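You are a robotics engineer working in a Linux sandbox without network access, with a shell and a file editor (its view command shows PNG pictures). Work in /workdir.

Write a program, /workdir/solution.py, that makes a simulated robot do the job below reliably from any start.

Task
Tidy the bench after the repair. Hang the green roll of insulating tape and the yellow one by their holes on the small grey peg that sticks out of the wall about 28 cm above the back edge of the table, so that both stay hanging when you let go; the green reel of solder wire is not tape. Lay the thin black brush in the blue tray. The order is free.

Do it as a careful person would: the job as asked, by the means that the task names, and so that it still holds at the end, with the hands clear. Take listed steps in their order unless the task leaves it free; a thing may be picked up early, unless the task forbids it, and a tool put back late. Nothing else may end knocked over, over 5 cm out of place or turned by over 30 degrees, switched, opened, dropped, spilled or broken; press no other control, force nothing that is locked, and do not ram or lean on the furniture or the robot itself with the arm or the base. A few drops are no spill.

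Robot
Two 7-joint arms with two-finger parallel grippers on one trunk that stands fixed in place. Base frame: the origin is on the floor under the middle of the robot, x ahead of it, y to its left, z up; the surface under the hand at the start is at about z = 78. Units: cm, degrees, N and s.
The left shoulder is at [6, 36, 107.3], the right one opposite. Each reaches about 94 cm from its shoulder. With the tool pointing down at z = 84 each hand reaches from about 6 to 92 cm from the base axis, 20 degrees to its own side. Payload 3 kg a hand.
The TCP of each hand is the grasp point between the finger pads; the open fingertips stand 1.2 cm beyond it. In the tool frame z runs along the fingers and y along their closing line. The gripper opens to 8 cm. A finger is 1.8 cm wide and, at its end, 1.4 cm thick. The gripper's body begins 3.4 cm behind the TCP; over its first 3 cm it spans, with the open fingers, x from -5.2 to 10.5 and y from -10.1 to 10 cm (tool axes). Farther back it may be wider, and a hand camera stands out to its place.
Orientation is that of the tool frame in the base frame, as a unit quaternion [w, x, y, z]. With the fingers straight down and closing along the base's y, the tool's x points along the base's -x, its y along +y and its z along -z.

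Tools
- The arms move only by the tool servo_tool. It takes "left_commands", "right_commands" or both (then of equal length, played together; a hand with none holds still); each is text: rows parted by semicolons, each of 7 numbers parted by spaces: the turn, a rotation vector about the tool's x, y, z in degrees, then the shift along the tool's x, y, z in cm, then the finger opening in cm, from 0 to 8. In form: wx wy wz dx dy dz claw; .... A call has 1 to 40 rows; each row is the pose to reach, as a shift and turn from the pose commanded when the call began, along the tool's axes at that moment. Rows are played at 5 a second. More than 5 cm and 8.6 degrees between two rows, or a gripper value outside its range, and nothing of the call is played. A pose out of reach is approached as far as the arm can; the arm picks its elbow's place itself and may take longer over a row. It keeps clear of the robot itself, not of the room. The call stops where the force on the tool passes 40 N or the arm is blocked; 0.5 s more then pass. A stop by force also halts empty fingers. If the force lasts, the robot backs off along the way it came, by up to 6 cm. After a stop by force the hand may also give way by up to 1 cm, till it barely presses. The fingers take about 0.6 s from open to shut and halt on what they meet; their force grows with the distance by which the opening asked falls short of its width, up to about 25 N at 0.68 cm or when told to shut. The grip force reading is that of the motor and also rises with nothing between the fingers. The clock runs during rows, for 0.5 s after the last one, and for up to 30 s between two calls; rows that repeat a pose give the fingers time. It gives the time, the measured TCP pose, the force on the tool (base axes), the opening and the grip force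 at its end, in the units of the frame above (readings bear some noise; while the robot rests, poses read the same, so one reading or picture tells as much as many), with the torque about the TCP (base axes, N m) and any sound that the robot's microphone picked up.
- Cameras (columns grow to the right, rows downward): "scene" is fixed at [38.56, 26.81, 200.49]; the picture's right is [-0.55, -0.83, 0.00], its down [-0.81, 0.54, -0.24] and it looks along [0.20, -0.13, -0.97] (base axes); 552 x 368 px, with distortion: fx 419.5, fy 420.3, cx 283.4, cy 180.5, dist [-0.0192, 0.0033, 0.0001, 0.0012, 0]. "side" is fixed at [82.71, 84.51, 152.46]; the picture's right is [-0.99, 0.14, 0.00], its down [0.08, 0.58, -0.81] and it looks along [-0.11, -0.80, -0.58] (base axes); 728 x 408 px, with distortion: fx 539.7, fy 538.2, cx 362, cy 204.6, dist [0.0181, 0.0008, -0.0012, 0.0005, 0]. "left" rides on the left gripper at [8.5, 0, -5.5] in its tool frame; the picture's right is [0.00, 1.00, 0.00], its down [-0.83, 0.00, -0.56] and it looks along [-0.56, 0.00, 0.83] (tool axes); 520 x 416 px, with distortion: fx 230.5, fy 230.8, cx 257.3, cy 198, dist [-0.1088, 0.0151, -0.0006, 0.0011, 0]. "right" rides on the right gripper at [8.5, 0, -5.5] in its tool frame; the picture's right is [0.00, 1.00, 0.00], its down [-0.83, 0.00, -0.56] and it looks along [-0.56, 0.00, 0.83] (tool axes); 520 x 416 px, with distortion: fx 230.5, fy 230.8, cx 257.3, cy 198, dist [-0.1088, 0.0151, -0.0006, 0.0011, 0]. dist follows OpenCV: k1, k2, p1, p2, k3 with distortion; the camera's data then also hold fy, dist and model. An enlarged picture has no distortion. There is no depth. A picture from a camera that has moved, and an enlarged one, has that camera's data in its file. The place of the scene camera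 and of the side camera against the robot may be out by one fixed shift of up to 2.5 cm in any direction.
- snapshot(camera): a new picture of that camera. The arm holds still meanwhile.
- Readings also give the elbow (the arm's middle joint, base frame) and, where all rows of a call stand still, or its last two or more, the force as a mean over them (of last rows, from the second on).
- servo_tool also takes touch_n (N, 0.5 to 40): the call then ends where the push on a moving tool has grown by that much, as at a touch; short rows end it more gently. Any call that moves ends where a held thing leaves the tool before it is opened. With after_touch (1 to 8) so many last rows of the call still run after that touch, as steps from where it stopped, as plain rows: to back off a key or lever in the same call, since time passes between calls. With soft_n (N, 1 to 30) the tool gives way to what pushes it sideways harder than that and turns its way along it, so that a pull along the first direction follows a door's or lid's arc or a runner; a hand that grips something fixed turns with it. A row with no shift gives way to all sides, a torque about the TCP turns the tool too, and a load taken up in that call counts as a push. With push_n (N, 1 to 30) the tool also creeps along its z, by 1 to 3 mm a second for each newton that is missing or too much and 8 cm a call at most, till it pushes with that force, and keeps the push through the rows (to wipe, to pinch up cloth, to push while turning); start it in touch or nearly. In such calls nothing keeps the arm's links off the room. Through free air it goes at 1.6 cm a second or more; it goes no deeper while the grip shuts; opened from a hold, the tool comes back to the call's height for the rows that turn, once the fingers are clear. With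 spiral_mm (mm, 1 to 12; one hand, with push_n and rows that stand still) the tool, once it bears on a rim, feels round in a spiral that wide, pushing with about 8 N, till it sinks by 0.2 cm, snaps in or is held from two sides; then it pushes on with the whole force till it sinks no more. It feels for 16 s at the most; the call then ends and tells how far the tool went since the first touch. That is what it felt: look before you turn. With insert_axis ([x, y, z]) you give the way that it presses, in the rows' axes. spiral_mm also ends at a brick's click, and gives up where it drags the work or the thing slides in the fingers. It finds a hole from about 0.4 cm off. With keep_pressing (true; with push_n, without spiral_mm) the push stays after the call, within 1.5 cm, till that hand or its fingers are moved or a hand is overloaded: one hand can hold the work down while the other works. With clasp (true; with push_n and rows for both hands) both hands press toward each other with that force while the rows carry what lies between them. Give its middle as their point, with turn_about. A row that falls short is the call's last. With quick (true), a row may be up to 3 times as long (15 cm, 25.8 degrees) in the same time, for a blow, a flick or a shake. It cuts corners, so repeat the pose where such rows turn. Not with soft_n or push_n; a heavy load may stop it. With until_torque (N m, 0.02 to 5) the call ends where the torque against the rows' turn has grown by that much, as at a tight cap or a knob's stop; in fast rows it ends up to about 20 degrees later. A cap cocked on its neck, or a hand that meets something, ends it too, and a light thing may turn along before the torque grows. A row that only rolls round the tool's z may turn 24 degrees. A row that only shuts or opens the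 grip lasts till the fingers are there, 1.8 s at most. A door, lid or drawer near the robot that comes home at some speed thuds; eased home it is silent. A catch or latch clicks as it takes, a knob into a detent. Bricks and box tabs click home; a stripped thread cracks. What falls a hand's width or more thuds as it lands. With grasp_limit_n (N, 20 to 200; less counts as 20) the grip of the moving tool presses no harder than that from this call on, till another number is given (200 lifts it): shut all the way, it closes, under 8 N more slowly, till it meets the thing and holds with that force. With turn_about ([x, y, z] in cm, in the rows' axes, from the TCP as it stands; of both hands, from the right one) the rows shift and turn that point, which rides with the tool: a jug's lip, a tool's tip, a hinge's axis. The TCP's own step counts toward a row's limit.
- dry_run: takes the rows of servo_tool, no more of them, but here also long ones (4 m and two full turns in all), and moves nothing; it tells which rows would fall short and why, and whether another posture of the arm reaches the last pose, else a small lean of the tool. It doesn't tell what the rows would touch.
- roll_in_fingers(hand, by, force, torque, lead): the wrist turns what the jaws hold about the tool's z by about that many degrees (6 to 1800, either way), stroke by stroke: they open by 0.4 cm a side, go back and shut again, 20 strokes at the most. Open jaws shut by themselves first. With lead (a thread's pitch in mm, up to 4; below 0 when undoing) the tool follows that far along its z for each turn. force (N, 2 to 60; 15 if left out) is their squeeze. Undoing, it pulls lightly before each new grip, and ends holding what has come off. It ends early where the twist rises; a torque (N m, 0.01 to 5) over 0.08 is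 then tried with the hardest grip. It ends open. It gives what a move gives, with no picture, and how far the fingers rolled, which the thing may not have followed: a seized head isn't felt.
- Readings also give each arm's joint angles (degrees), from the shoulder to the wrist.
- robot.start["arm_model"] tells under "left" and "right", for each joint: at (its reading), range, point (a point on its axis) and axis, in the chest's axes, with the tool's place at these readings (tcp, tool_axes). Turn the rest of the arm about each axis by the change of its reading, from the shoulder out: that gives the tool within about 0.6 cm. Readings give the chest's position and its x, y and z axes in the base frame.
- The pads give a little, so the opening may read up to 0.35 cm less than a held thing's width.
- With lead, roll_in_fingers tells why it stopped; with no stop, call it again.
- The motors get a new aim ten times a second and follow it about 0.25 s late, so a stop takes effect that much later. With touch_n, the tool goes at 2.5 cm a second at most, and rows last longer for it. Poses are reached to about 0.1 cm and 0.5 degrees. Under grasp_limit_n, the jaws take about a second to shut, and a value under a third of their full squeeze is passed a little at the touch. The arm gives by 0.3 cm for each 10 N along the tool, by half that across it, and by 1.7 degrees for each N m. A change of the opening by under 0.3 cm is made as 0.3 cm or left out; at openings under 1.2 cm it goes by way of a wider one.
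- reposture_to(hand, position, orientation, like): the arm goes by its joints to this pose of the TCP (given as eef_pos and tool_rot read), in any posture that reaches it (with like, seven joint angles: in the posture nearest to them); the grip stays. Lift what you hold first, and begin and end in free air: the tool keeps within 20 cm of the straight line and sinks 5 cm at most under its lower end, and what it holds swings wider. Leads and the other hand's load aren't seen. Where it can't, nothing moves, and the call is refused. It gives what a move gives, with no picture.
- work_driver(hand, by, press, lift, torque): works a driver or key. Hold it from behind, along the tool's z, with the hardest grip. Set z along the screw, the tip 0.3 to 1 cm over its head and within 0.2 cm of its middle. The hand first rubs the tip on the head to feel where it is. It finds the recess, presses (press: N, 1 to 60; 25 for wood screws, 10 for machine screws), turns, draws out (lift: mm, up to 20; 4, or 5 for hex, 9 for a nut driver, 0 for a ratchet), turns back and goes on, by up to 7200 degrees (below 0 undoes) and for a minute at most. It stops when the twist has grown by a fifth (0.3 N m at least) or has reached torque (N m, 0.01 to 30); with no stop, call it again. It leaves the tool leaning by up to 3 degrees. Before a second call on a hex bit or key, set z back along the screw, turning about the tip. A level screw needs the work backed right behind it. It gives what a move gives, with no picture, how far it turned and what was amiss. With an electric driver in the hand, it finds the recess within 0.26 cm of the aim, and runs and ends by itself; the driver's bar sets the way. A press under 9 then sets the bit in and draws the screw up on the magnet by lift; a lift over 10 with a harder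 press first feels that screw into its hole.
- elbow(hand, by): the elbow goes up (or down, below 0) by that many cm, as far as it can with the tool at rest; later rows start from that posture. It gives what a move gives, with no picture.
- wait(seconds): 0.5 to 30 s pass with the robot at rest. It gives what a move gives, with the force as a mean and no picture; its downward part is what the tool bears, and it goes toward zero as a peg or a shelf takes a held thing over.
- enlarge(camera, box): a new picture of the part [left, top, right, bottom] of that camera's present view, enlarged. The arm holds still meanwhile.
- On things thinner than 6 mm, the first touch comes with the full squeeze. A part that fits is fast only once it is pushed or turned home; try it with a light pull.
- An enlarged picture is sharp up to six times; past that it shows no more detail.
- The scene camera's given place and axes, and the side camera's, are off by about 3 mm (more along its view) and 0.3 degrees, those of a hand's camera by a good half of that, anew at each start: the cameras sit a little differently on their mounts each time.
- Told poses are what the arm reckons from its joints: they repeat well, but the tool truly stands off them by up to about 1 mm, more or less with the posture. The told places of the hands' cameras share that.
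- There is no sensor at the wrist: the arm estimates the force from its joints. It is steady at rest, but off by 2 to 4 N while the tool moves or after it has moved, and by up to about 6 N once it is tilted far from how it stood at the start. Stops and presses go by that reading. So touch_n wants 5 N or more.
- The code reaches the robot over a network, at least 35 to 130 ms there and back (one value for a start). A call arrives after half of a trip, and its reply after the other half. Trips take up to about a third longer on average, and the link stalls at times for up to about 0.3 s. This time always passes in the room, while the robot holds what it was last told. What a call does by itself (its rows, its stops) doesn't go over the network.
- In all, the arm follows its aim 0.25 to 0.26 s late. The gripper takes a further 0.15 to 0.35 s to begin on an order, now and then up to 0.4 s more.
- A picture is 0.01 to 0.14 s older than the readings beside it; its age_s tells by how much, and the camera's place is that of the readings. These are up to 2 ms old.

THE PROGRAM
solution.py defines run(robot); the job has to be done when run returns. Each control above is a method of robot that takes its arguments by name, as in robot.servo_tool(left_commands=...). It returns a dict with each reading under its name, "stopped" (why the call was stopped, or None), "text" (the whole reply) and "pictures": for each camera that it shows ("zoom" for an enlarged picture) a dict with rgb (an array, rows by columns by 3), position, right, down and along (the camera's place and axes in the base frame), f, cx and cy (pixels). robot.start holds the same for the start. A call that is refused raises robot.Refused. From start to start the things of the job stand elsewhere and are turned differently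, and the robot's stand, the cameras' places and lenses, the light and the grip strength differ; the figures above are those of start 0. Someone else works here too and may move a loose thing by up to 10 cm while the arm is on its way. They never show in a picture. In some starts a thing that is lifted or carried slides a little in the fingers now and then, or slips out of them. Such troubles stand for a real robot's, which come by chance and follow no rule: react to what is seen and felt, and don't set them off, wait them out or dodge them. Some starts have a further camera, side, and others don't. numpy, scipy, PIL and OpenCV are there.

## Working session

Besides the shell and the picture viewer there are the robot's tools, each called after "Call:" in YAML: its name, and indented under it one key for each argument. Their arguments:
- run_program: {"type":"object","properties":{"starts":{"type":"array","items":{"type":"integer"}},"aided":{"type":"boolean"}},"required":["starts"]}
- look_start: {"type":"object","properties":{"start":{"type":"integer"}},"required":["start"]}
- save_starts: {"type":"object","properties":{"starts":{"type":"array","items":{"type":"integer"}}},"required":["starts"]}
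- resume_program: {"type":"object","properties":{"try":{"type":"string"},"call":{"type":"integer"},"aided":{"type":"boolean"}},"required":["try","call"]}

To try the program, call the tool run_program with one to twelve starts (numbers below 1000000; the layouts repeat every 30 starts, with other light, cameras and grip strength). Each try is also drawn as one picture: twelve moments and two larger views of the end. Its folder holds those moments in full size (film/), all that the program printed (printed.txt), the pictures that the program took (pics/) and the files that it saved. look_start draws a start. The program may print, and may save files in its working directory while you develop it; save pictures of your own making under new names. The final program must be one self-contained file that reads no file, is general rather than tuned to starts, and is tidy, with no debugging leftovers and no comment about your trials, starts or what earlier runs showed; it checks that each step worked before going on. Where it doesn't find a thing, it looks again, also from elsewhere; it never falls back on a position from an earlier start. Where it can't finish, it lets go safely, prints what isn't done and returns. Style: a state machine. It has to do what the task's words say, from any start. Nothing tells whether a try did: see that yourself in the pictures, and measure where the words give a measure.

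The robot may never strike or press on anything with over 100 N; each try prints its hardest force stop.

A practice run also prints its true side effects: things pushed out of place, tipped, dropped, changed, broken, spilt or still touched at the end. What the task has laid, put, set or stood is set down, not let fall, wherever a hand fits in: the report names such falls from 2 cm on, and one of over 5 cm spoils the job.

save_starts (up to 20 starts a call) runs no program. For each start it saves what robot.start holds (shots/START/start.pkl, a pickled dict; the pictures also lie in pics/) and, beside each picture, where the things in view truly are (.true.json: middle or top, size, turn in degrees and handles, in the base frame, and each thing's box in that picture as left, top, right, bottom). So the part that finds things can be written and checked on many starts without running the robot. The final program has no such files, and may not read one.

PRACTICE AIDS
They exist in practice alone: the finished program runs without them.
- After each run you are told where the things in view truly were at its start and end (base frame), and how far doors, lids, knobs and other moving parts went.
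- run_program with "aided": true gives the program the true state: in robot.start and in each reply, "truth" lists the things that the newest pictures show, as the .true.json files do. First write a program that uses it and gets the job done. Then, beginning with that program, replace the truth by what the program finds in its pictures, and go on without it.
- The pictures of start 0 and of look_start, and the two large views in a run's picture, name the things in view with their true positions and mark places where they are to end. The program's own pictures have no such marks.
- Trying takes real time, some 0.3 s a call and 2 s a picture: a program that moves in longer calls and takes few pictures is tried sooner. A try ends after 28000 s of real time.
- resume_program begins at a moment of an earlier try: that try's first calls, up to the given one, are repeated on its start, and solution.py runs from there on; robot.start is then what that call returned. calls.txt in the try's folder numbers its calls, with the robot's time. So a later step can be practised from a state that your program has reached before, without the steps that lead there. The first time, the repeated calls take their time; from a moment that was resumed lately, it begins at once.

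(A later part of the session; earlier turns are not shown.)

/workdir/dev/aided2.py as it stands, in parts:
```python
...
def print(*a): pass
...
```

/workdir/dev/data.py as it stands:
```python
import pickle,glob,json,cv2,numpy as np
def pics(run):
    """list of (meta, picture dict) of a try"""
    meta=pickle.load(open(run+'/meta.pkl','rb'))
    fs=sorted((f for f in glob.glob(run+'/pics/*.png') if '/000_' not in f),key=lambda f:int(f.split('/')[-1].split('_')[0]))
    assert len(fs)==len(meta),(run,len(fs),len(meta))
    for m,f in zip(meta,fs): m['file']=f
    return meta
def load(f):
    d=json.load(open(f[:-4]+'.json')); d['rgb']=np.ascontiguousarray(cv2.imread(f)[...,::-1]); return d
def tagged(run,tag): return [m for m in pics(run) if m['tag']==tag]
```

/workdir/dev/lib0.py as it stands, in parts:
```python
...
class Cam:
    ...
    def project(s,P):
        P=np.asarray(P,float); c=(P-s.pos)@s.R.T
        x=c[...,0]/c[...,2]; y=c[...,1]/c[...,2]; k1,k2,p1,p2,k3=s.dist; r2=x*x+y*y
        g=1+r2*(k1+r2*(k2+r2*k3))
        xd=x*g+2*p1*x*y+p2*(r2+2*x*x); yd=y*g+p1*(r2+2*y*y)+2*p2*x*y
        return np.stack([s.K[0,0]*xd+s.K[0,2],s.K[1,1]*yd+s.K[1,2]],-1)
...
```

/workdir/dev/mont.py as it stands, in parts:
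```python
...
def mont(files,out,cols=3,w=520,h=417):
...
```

View /workdir/view/m.png

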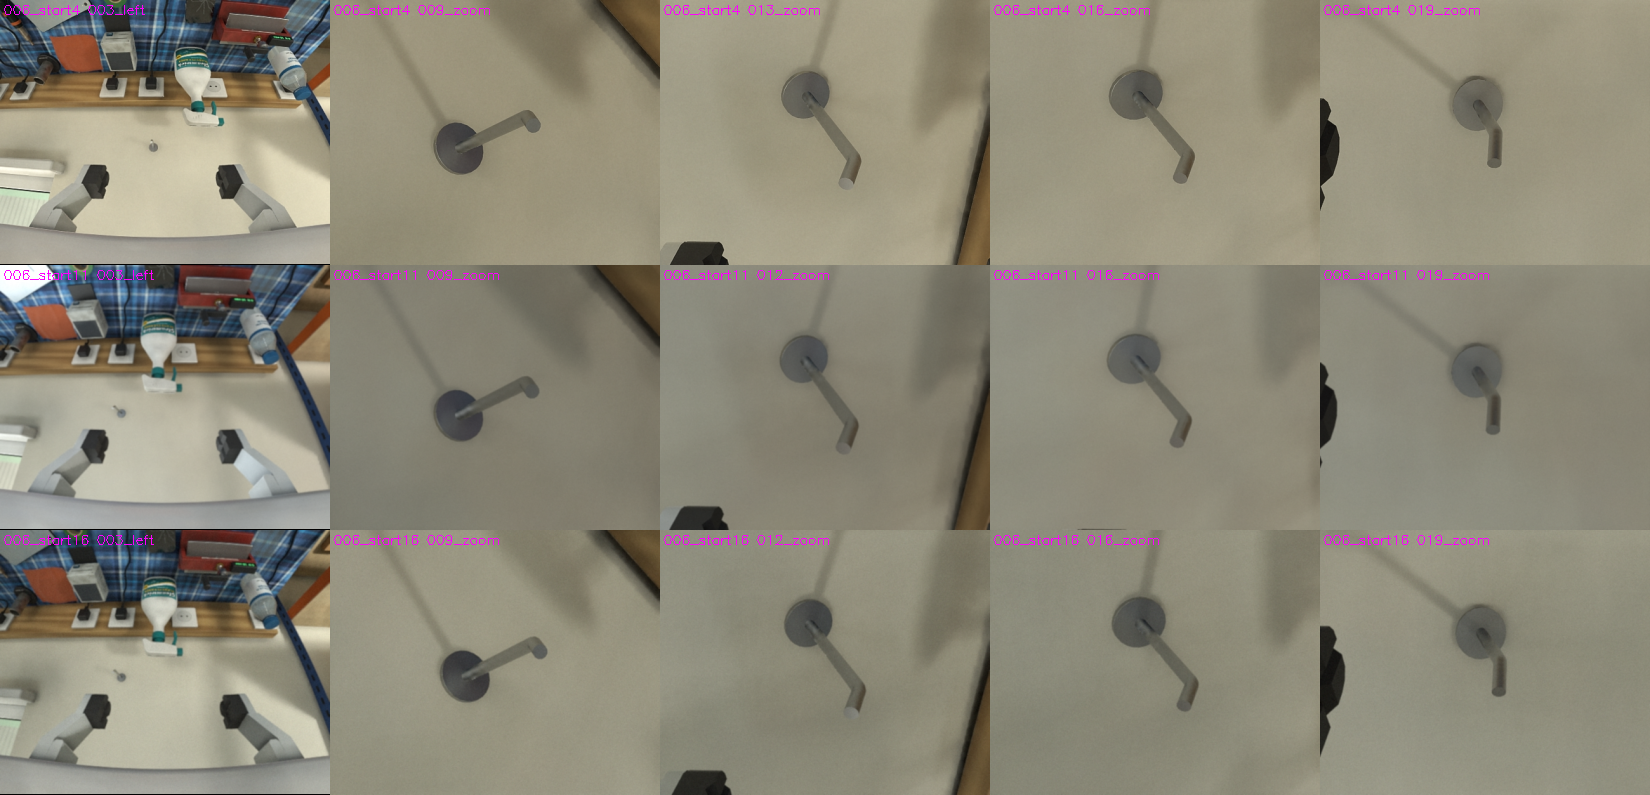

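```bash
cd /workdir
cat > dev/t3.py <<'E'
import sys; sys.path.insert(0,'dev')
from lib0 import *; from data import *
np.set_printoptions(precision=2,suppress=True,linewidth=200)
a=np.linspace(0,6.28,80); 
for s in (4,9,10,11,12,13,14,15,16,17,18,19):
    r=f'runs/006_start{s}'; m=tagged(r,'st0')[0]; c=Cam(load(m['file']))
    out=[]
    for t in [t for t in m['truth'] if t['name']=='insulating tape']:
        for rad in (2.55,1.86):
            uv=c.project(np.array(t['centre'])+np.c_[rad*np.cos(a),rad*np.sin(a),np.full(80,.95)]).astype(int)
            out.append(np.median(c.rgb[uv[:,1],uv[:,0]],0))
    m=tagged(r,'brush')[0]; c=Cam(load(m['file'])); t=[t for t in m['truth'] if 'brush' in t['name']][0]
    d=np.array([np.cos(np.radians(t['yaw'])),np.sin(np.radians(t['yaw'])),0])
    uv=c.project(np.array(t['centre'])+np.linspace(-6,6,50)[:,None]*d).astype(int); out.append(np.median(c.rgb[uv[:,1],uv[:,0]],0))
    f=cv2.GaussianBlur(c.rgb.astype(np.float32),(0,0),1.5); bl=(f[...,2]-f[...,0])/(f[...,2]+f[...,0]+10)
    print(s,*[o.astype(int) for o in out],'brush blue',np.percentile(bl[uv[:,1],uv[:,0]],[5,95]),'cloth',np.percentile(bl,[10,25,50]))
E
python3 dev/t3.py
python3 - <<'E'
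import sys; sys.path.insert(0,'dev')
from data import *; from mont import mont
import pickle
fs=[]
r='runs/006_start4'
fs+=[tagged(r,t)[0]['file'] for t in ('st0','front','brush')]
r='runs/006_start15'
fs+=[tagged(r,t)[0]['file'] for t in ('rolls','front','tray')]
for s,box in ((10,(330,0,620,170)),(11,(290,100,520,270)),(3,(480,60,728,260))):
    d=pickle.load(open(f'shots/{s}/start.pkl','rb'))['pictures']['side']['rgb'][box[1]:box[3],box[0]:box[2],::-1]; fs.append(np.ascontiguousarray(d))
mont(fs,'view/m.png',3,480,385)
E
```

```text
4 [50 92 47] [143 127  91] [165 136  36] [133 112  76] [46 47 43] brush blue [-0.04 -0.03] cloth [-0.03 -0.02  0.14]
9 [49 85 38] [125 110  72] [171 129  28] [140 110  48] [32 33 32] brush blue [-0.01  0.01] cloth [0.12 0.2  0.28]
10 [48 88 50] [120 116  87] [166 144  49] [135 122  92] [62 63 60] brush blue [-0.02 -0.  ] cloth [0.12 0.2  0.28]
11 [53 95 55] [131 122  94] [175 152  50] [140 126  89] [68 66 61] brush blue [-0.05 -0.04] cloth [0.07 0.15 0.24]
12 [ 60 109  62] [ 97 112  73] [200 168  49] [159 142  59] [64 64 65] brush blue [-0.    0.01] cloth [0.02 0.03 0.24]
13 [47 85 39] [128 114  76] [166 131  30] [125 101  59] [44 43 40] brush blue [-0.06 -0.04] cloth [0.03 0.13 0.23]
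14 [31 66 33] [102  93  71] [120 101  24] [96 86 61] [39 40 40] brush blue [0.   0.03] cloth [0.13 0.2  0.29]
15 [41 76 38] [85 87 56] [144 119  33] [117 101  45] [44 42 38] brush blue [-0.07 -0.06] cloth [0.07 0.14 0.23]
16 [40 77 40] [64 77 47] [141 118  30] [115 101  40] [44 43 41] brush blue [-0.05 -0.03] cloth [0.09 0.16 0.25]
17 [37 68 32] [87 76 51] [136 107  24] [109  90  49] [52 48 44] brush blue [-0.07 -0.06] cloth [0.05 0.12 0.22]
18 [53 91 51] [132 119  89] [187 156  49] [153 133  76] [51 50 49] brush blue [-0.02 -0.  ] cloth [0.11 0.19 0.28]
19 [37 74 39] [78 76 56] [136 115  30] [104  93  67] [33 38 41] brush blue [0.08 0.1 ] cloth [0.18 0.26 0.35]
```

View /workdir/view/m.png

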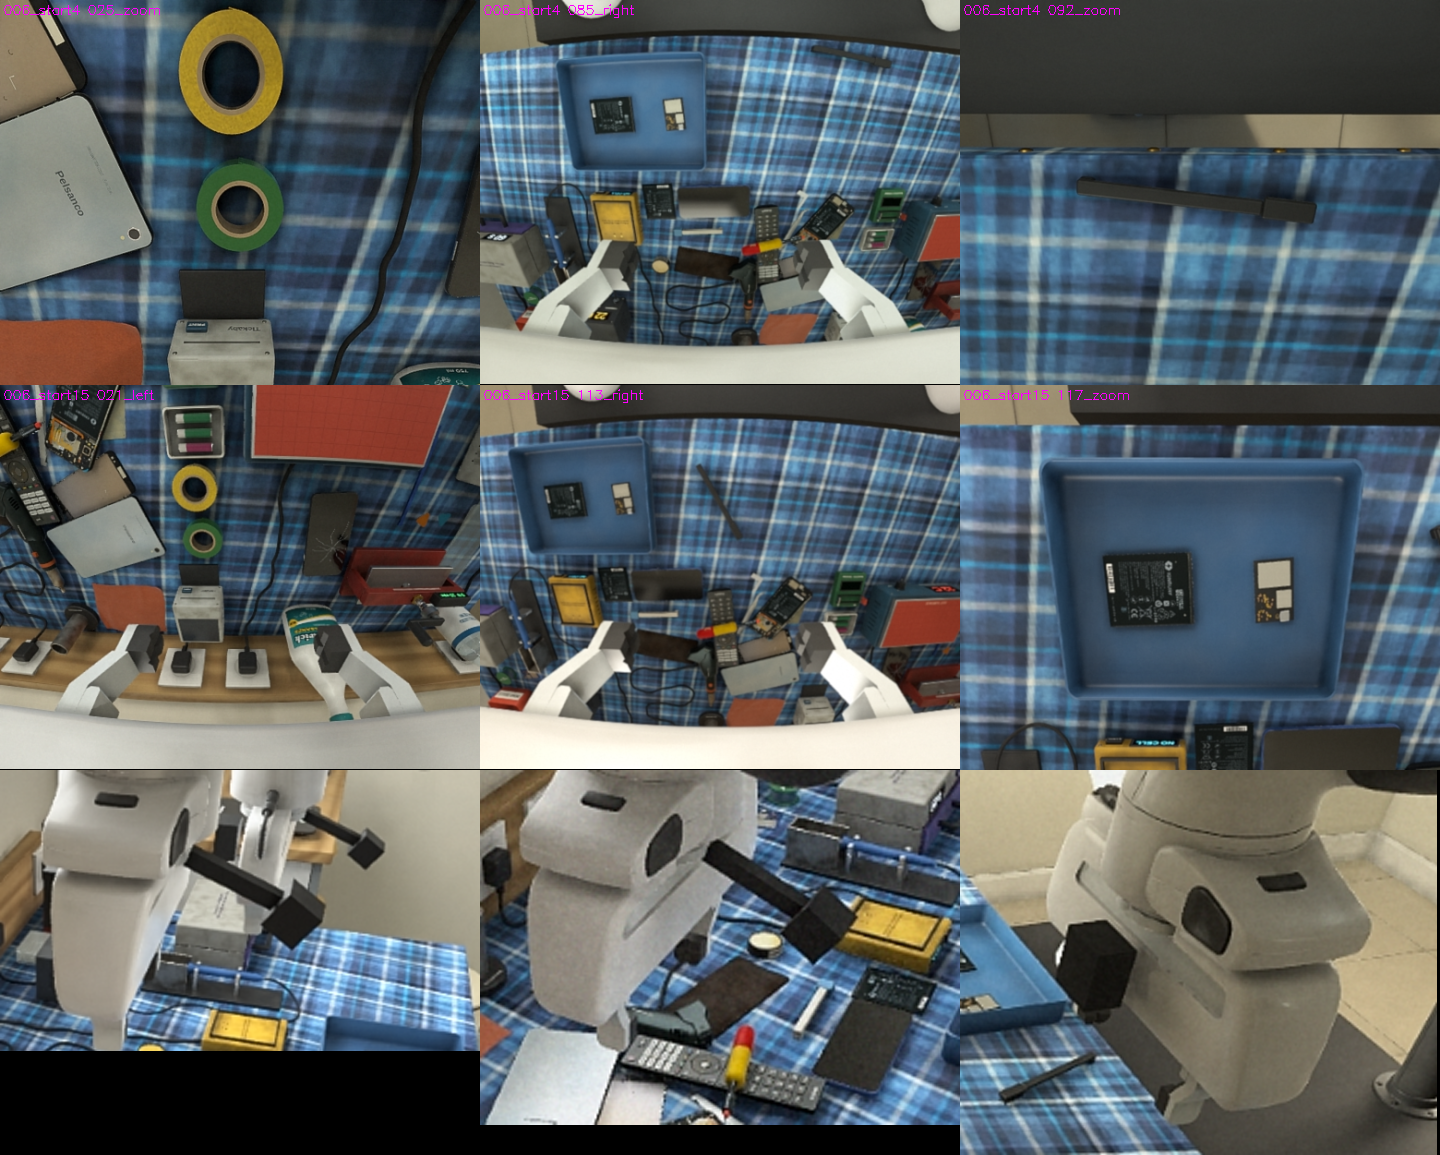

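```bash
cd /workdir && ls && cat dev/aided2.py
```

```text
dev
pics
runs
shots
solution.py
start0
view
import numpy as np, pickle, cv2
from scipy.spatial.transform import Rotation as Rot
DOWN=np.diag([-1.,1,-1])
E3=lambda a,v: Rot.from_euler(a,v,degrees=True).as_matrix()
ori=lambda yaw,pitch=0,roll=0: E3('z',yaw)@E3('y',-pitch)@DOWN@E3('z',roll)
def quat2R(q): return Rot.from_quat([q[1],q[2],q[3],q[0]]).as_matrix()
def print(*a): pass
class Bot:
    def __init__(s,robot):
        s.robot=robot; s.last=robot.start; s.grip={'left':8,'right':8}; s.seen={}; s.truth=[]; s.note(robot.start)
    def note(s,r):
        if 'left_eef_pos' in r: s.last=r
        if r.get('truth'): s.truth=r['truth']
        cur=[(t['name'][:10],t['centre'],t['yaw'],t['tilt']) for t in s.truth if t['name'] in('insulating tape','anti-static brush')]
        if cur!=s.seen: print('     truth',cur); s.seen=cur
    def pose(s,h): return np.array(s.last[h+'_eef_pos']),quat2R(s.last[h+'_tool_rot'])
    def go(s,h,*way,step=3,turn=7,w=None,**kw):
        if w is not None: s.grip[h]=w
        p,R=s.pose(h); pts=[]
        for q,Q in way:
            q=np.array(q,float); rv=Rot.from_matrix(R.T@Q).as_rotvec(degrees=True)
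            n=int(max(1,np.ceil(np.linalg.norm(rv)/turn),np.ceil(np.linalg.norm(q-p)/step)))
            pts+=[(p+(q-p)*k/n,R@Rot.from_rotvec(rv*k/n,degrees=True).as_matrix()) for k in range(1,n+1)]
            p,R=q,Q
        for i in range(0,len(pts),40):
            p0,R0=s.pose(h)
            rows=';'.join(' '.join(f'{v:.3f}' for v in [*Rot.from_matrix(R0.T@Q).as_rotvec(degrees=True),*(R0.T@(q-p0)),s.grip[h]]) for q,Q in pts[i:i+40])
            r=s.robot.servo_tool(**{h+'_commands':rows},**kw)
            print(h,r['t'],np.round(p,1),r[h+'_eef_pos'],r[h+'_width'],r[h+'_grip_force'],r[h+'_joint angles'],r[h+'_force'],r['stopped'],[l for l in r['text'].split('\n') if not l.startswith(('left','right','chest','t:'))])
            s.note(r)
            if r['stopped']: return r['stopped']
    def jaws(s,h,w):
        s.grip[h]=w; r=s.robot.servo_tool(**{h+'_commands':f'0 0 0 0 0 0 {w}'})
        print('jaws',h,r['t'],r[h+'_width'],r[h+'_grip_force'],r['stopped'],[l for l in r['text'].split('\n') if not l.startswith(('left','right','chest','t:'))]); s.note(r); return r[h+'_width']
    def snap(s,c,tag=''):
        _TAG[0]=tag; r=s.robot.snapshot(camera=c); s.note(r); return r
    def zoom(s,cam,P,rad,tag=''):
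        pic=s.snap(cam,tag+'_full')['pictures'][cam]
        c=np.array([pic['right'],pic['down'],pic['along']])@(np.array(P)-pic['position'])
        x,y=c[0]/c[2],c[1]/c[2]; g=1+pic['dist'][0]*(x*x+y*y)+pic['dist'][1]*(x*x+y*y)**2
        u=pic['f']*x*g+pic['cx']; v=pic['f']*y*g+pic['cy']; half=max(rad*pic['f']/c[2],40); _TAG[0]=tag
        H,W=pic['rgb'].shape[:2]
        s.robot.enlarge(camera=cam,box=[max(0,int(u-half)),max(0,int(v-half)),min(W,int(u+half)),min(H,int(v+half))])
    def get(s,name): return [t for t in s.truth if t['name']==name]
def run(robot):
    B=Bot(robot)
    tr=np.array(B.get('parts tray')[0]['top']); pg=np.array(B.get('tape peg')[0]['top']); y=pg[1]; F=np.array([104.6,y,106.05])
    B.go('right',([42,-25,115],ori(0,-15)))
    B.go('left',([72,38,120],ori(0,28))); B.snap('left','wall0')
    B.go('left',([72,22,120],ori(0,28))); B.snap('left','wall1')
    for i,(d,o) in enumerate([((-16,0,12),(0,35,-45)),((-12,0,3),(0,62,-90)),((-19,-4,3),(0,50,-90)),((-21,-2,-1),(0,45,-20))]):
        B.go('left',(F+d,ori(*o))); B.zoom('left',F+[-4,0,.5],6,f'peg{i}')
    for attempt in range(8):
        B.go('left',([68,22,104],ori(0))); B.snap('left','rolls')
        todo=[t for t in B.get('insulating tape') if t['centre'][2]<95]
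        if not todo or todo[0]['tilt'] not in range(-10,11) and todo[0]['tilt']<170 or todo[0]['centre'][0]>83: break
        c=np.array(todo[0]['centre'])
        if attempt==0 or abs(c[0]-66.5)>.5:
          for i,d in enumerate([(0,0),(0,6),(-5,0),(0,-6),(4,0)]):
            B.go('left',([c[0]+d[0],c[1]+d[1],102],ori(0))); B.zoom('left',c,13,f'st{i}')
        B.go('left',(c+[0,0,9],ori(-12)),w=8); B.snap('left','hover')
        B.go('left',(c+[0,0,.7],ori(-12)),step=1.5,touch_n=10); B.snap('left','low')
        if min(np.linalg.norm(c-t['centre']) for t in B.get('insulating tape'))>.5:
            B.go('left',(c+[0,0,9],ori(-12))); continue
        w=B.jaws('left',0)
        st=B.go('left',(c+[0,0,10],ori(-12)),step=2); B.snap('left','lifted')
        if st: B.jaws('left',8); continue
        R=ori(0,70,-90); z=R[:,2]
        tip=np.array([96.8,y,107.45]); 
        pre=tip-z*3.0
        st=B.go('left',([78,y-4,103],ori(0,25,-45)),([86,y-2,109],ori(0,50,-90)),(pre,R)); B.snap('left','pre')
        back=lambda: B.go('left',([86,y-3,110],ori(0,50,-90)),([78,y-6,104],ori(0,25,-45)),w=8)
        if st:
            if B.pose('left')[0][0]>84: back()
            B.jaws('left',8); continue
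        st=B.go('left',([97.4,y,106.8],R),([99.2,y,105.9],R),step=.7,touch_n=8); B.snap('left','threaded')
        B.jaws('left',8); B.snap('left','opened')
        B.go('left',(pre,R),step=1); B.snap('left','hung')
        back()
    B.go('left',([55,50,115],ori(0)))
    B.zoom('side',[55,50,121],16,'hand') if 'side' in robot.start['pictures'] and 0 else 0
    for attempt in range(4):
        B.go('right',([38,-12,112],ori(0,-15)),w=8); B.snap('right','front')
        if attempt==0:
            B.go('right',(tr+[6,0,30],ori(0,-15))); B.zoom('right',tr,17,'tray')
        t=B.get('anti-static brush')[0]; b=np.array(t['centre'])
        B.go('right',(b+[0,0,22],ori(0,-10))); B.zoom('right',b,12,'brush')
        az=np.degrees(np.arctan2(b[1]+36,b[0]-6)); yaw=(t['yaw']-az-20+90)%180-90+az+20
        B.go('right',(b+[0,0,14],ori(yaw/2)),(b+[0,0,8],ori(yaw)),w=4); B.snap('right','bhover')
        B.go('right',([b[0],b[1],79.4],ori(yaw)),step=1.5,touch_n=10); B.snap('right','blow')
        if np.linalg.norm(b-B.get('anti-static brush')[0]['centre'])>.3:
            B.go('right',(b+[0,0,8],ori(yaw)),(b+[0,0,14],ori(yaw/2))); continue
        w=B.jaws('right',0)
        st=B.go('right',([b[0],b[1],85],ori(yaw)),step=1.5); B.snap('right','blifted')
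        if st: continue
        P=tr+[5.9,0,0]
        st=B.go('right',([P[0],P[1],85],ori(90))); B.snap('right','bover')
        if st: continue
        st=B.go('right',([P[0],P[1],79.75],ori(90)),step=1,touch_n=8); B.snap('right','bdown')
        B.jaws('right',1.8)
        B.go('right',([P[0],P[1],90],ori(90)),step=1.5); B.snap('right','blaid')
        B.go('right',(tr+[6,0,30],ori(0,-15)),w=8); B.zoom('right',tr,17,'traydone')
        break


# ---- development hook (not part of the final program) ----
import pickle as _pickle
_inner_run = run
_META = []
_TAG = ['']


def _log(*a):
    with open('log.txt', 'a') as f:
        f.write(' '.join(str(x) for x in a) + '\n')


class _Proxy:
    def __init__(self, robot):
        self._r = robot; self.start = robot.start; self.Refused = robot.Refused; self._seen = None; self._last = robot.start; self._n = 0
        self._truth(robot.start)

    def _truth(self, r):
        cur = [(t['name'][:4], t.get('centre', t.get('top')), t['yaw'], t.get('tilt')) for t in r.get('truth') or [] if t['name'] in ('insulating tape', 'anti-static brush', 'parts tray')]
        if cur and cur != self._seen:
            _log('      truth', ' '.join(f'{n}{c}/{y:.0f}/{t}' for n, c, y, t in cur if not self._seen or (n, c, y, t) not in self._seen)); self._seen = cur

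    def __getattr__(self, name):
        def call(**kw):
            self._n += 1
            try:
                r = getattr(self._r, name)(**kw)
            except self.Refused as e:
                _log(f'  #{self._n}', name, 'REFUSED', e); raise
            if 'left_eef_pos' in r:
                self._last = r
            if name in ('snapshot', 'enlarge'):
                L = self._last
                _META.append(dict(n=self._n, name=name, camera=kw['camera'], tag=_TAG[0], truth=r.get('truth'), **{k: L[k] for k in L if k.endswith(('eef_pos', 'tool_rot', '_width'))}))
                _pickle.dump(_META, open('meta.pkl', 'wb'))
            elif name == 'dry_run':
                if 'every row' not in r['text']: _log(f'  #{self._n} dry', r['text'][:200])
            else:
                for h in ('left', 'right'):
                    if h + '_commands' in kw or kw.get('hand') == h:
                        extra = [l for l in r['text'].split('\n') if not l.startswith(('left', 'right', 'chest', 't:', 'stopped'))]
                        _log(f'  #{self._n}', name[:5], h[0], r['t'], r[h + '_eef_pos'], 'w', r[h + '_width'], [round(a) for a in r[h + '_joint angles']], 'F', r[h + '_force'], (r['stopped'] or '')[:110], *extra)
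            self._truth(r)
            return r
        return call


def run(robot):
    _inner_run(_Proxy(robot))
```

```bash
cd /workdir && cat dev/lib0.py dev/data.py dev/hook.py dev/mont.py dev/t2.py; ls runs runs/006_start4 shots/0 shots/0/pics
```

```text
import numpy as np, cv2, pickle
from scipy.spatial.transform import Rotation as Rot, Slerp
def quat2R(q): return Rot.from_quat([q[1],q[2],q[3],q[0]]).as_matrix()
def R2quat(R):
    x,y,z,w=Rot.from_matrix(R).as_quat(); return [float(w),float(x),float(y),float(z)]
class Cam:
    def __init__(s,p):
        s.rgb=p.get('rgb'); s.pos=np.array(p['position'],float)
        s.R=np.array([p['right'],p['down'],p['along']],float)
        s.K=np.array([[p['f'],0,p['cx']],[0,p.get('fy',p['f']),p['cy']],[0,0,1.]])
        s.dist=np.array(p.get('dist',np.zeros(5)),float)
    def project(s,P):
        P=np.asarray(P,float); c=(P-s.pos)@s.R.T
        x=c[...,0]/c[...,2]; y=c[...,1]/c[...,2]; k1,k2,p1,p2,k3=s.dist; r2=x*x+y*y
        g=1+r2*(k1+r2*(k2+r2*k3))
        xd=x*g+2*p1*x*y+p2*(r2+2*x*x); yd=y*g+p1*(r2+2*y*y)+2*p2*x*y
        return np.stack([s.K[0,0]*xd+s.K[0,2],s.K[1,1]*yd+s.K[1,2]],-1)
    def ray(s,uv):
        uv=np.asarray(uv,float).reshape(-1,1,2)
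        n=cv2.undistortPointsIter(uv,s.K,s.dist,None,None,(3,50,1e-9)).reshape(-1,2)
        d=np.c_[n,np.ones(len(n))]@s.R
        return d/np.linalg.norm(d,axis=1,keepdims=True)
def tri(cams,uvs):
    A=np.zeros((3,3));b=np.zeros(3)
    for c,u in zip(cams,uvs):
        d=c.ray(u)[0]; M=np.eye(3)-np.outer(d,d); A+=M;b+=M@c.pos
    return np.linalg.solve(A,b)
import pickle,glob,json,cv2,numpy as np
def pics(run):
    """list of (meta, picture dict) of a try"""
    meta=pickle.load(open(run+'/meta.pkl','rb'))
    fs=sorted((f for f in glob.glob(run+'/pics/*.png') if '/000_' not in f),key=lambda f:int(f.split('/')[-1].split('_')[0]))
    assert len(fs)==len(meta),(run,len(fs),len(meta))
    for m,f in zip(meta,fs): m['file']=f
    return meta
def load(f):
    d=json.load(open(f[:-4]+'.json')); d['rgb']=np.ascontiguousarray(cv2.imread(f)[...,::-1]); return d
def tagged(run,tag): return [m for m in pics(run) if m['tag']==tag]


# ---- development hook (not part of the final program) ----
import pickle as _pickle
_inner_run = run
_META = []
_TAG = ['']


def _log(*a):
    with open('log.txt', 'a') as f:
        f.write(' '.join(str(x) for x in a) + '\n')


class _Proxy:
    def __init__(self, robot):
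        self._r = robot; self.start = robot.start; self.Refused = robot.Refused; self._seen = None; self._last = robot.start; self._n = 0
        self._truth(robot.start)

    def _truth(self, r):
        cur = [(t['name'][:4], t.get('centre', t.get('top')), t['yaw'], t.get('tilt')) for t in r.get('truth') or [] if t['name'] in ('insulating tape', 'anti-static brush', 'parts tray')]
        if cur and cur != self._seen:
            _log('      truth', ' '.join(f'{n}{c}/{y:.0f}/{t}' for n, c, y, t in cur if not self._seen or (n, c, y, t) not in self._seen)); self._seen = cur

    def __getattr__(self, name):
        def call(**kw):
            self._n += 1
            try:
                r = getattr(self._r, name)(**kw)
            except self.Refused as e:
                _log(f'  #{self._n}', name, 'REFUSED', e); raise
            if 'left_eef_pos' in r:
                self._last = r
            if name in ('snapshot', 'enlarge'):
                L = self._last
                _META.append(dict(n=self._n, name=name, camera=kw['camera'], tag=_TAG[0], truth=r.get('truth'), **{k: L[k] for k in L if k.endswith(('eef_pos', 'tool_rot', '_width'))}))
                _pickle.dump(_META, open('meta.pkl', 'wb'))
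            elif name == 'dry_run':
                if 'every row' not in r['text']: _log(f'  #{self._n} dry', r['text'][:200])
            else:
                for h in ('left', 'right'):
                    if h + '_commands' in kw or kw.get('hand') == h:
                        extra = [l for l in r['text'].split('\n') if not l.startswith(('left', 'right', 'chest', 't:', 'stopped'))]
                        _log(f'  #{self._n}', name[:5], h[0], r['t'], r[h + '_eef_pos'], 'w', r[h + '_width'], [round(a) for a in r[h + '_joint angles']], 'F', r[h + '_force'], (r['stopped'] or '')[:110], *extra)
            self._truth(r)
            return r
        return call


def run(robot):
    _inner_run(_Proxy(robot))
import sys,cv2,numpy as np,os
def mont(files,out,cols=3,w=520,h=417):
    ims=[]
    for f in files:
        im=cv2.imread(f) if isinstance(f,str) else f
        k=min(w/im.shape[1],h/im.shape[0]); im=cv2.resize(im,None,fx=k,fy=k,interpolation=cv2.INTER_AREA if k<1 else cv2.INTER_CUBIC) if abs(k-1)>0.01 else im
        c=np.zeros((h,w,3),np.uint8); im=im[:h,:w]; c[:im.shape[0],:im.shape[1]]=im
        if isinstance(f,str):
            p=f.split('/'); cv2.putText(c,(p[1] if len(p)>2 else '')+' '+p[-1][:-4],(3,14),0,.45,(255,0,255),1)
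        ims.append(c)
    while len(ims)%cols: ims.append(ims[0]*0)
    cv2.imwrite(out,np.vstack([np.hstack(ims[i:i+cols]) for i in range(0,len(ims),cols)]))
if __name__=='__main__':
    cols=int(sys.argv[1]); w=int(sys.argv[2]); mont(sys.argv[3:],'/workdir/view/m.png',cols,w,int(w*.802))
import sys; sys.path.insert(0,'dev')
from lib0 import *
import json
def load(P):
    d=json.load(open(P+'.json')); d['rgb']=cv2.imread(P+'.png')[...,::-1]; return Cam(d)
def ortho(c,x0,x1,y0,y1,z,res):
    xs=np.arange(x1,x0,-res); ys=np.arange(y1,y0,-res); X,Y=np.meshgrid(xs,ys,indexing='ij')
    uv=c.project(np.stack([X,Y,np.full_like(X,z)],-1)).astype(np.float32)
    return cv2.remap(np.ascontiguousarray(c.rgb),uv[...,0],uv[...,1],cv2.INTER_LINEAR)
if __name__=='__main__':
    P='runs/003_start0/pics/'
    a=load(P+'010_zoom'); b=load(P+'013_right')
    ims=[]
    for z in (78.3,81.5,82.0):
        A=ortho(a,20,44,-42,-12,z,.06); B=ortho(b,20,44,-42,-12,z,.06)
        ims.append(np.vstack([A,B]))
    cv2.imwrite('view/m.png',np.hstack(ims)[...,::-1])
runs:
002_start0
003_start0
003_start10
004_start0
005_start1
005_start2
005_start3
005_start4
005_start5
005_start6
005_start7
005_start8
006_start10
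006_start11
006_start12
006_start13
006_start14
006_start15
006_start16
006_start17
006_start18
006_start19
006_start4
006_start9

runs/006_start4:
calls.txt
film
film.png
log.txt
meta.pkl
pics
printed.txt
solution.py

shots/0:
pics
start.pkl

shots/0/pics:
000_left.json
000_left.png
000_left.true.json
000_right.json
000_right.png
000_right.true.json
000_scene.json
000_scene.png
000_scene.true.json
000_side.json
000_side.png
000_side.true.json
```

View /workdir/start0/pics/000_scene.png

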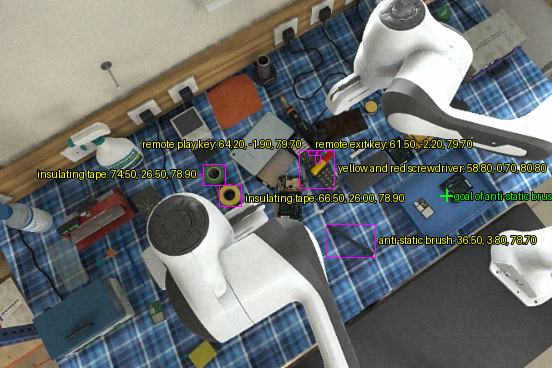

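```bash
cd /workdir && cat > /tmp/a.py <<'E'
import sys; sys.path.insert(0,'dev')
from data import *; from mont import mont
M=pics('runs/006_start10')
print([(m['tag'],m['file'].split('/')[-1][:3]) for m in M])
fs=[m['file'] for m in M if m['tag'] in ('wall0','wall1','peg0','peg1','peg2','peg3')]
fs+= [tagged('runs/006_start10',t)[0]['file'] for t in ('rolls','hover','low')]
mont(fs,'view/m.png',3,520,416)
fs=[m['file'] for m in M if m['tag'] in ('lifted','pre','threaded','opened','hung')]
mont(fs,'view/m2.png',5,400,320)
E
python3 /tmp/a.py
```

```text
[('wall0', '003'), ('wall1', '006'), ('peg0_full', '008'), ('peg0', '009'), ('peg1_full', '012'), ('peg1', '013'), ('peg2_full', '015'), ('peg2', '016'), ('peg3_full', '019'), ('peg3', '020'), ('rolls', '022'), ('st0_full', '024'), ('st0', '025'), ('st1_full', '027'), ('st1', '028'), ('st2_full', '031'), ('st2', '032'), ('st3_full', '034'), ('st3', '035'), ('st4_full', '037'), ('st4', '038'), ('hover', '041'), ('low', '043'), ('lifted', '047'), ('pre', '050'), ('threaded', '052'), ('opened', '054'), ('hung', '057'), ('rolls', '061'), ('hover', '063'), ('low', '066'), ('lifted', '069'), ('pre', '072'), ('threaded', '074'), ('opened', '076'), ('hung', '079'), ('rolls', '083'), ('front', '086'), ('tray_full', '089'), ('tray', '090'), ('brush_full', '092'), ('brush', '093'), ('bhover', '096'), ('blow', '098'), ('blifted', '102'), ('bover', '104'), ('bdown', '107'), ('blaid', '110'), ('traydone_full', '113'), ('traydone', '114')]
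```

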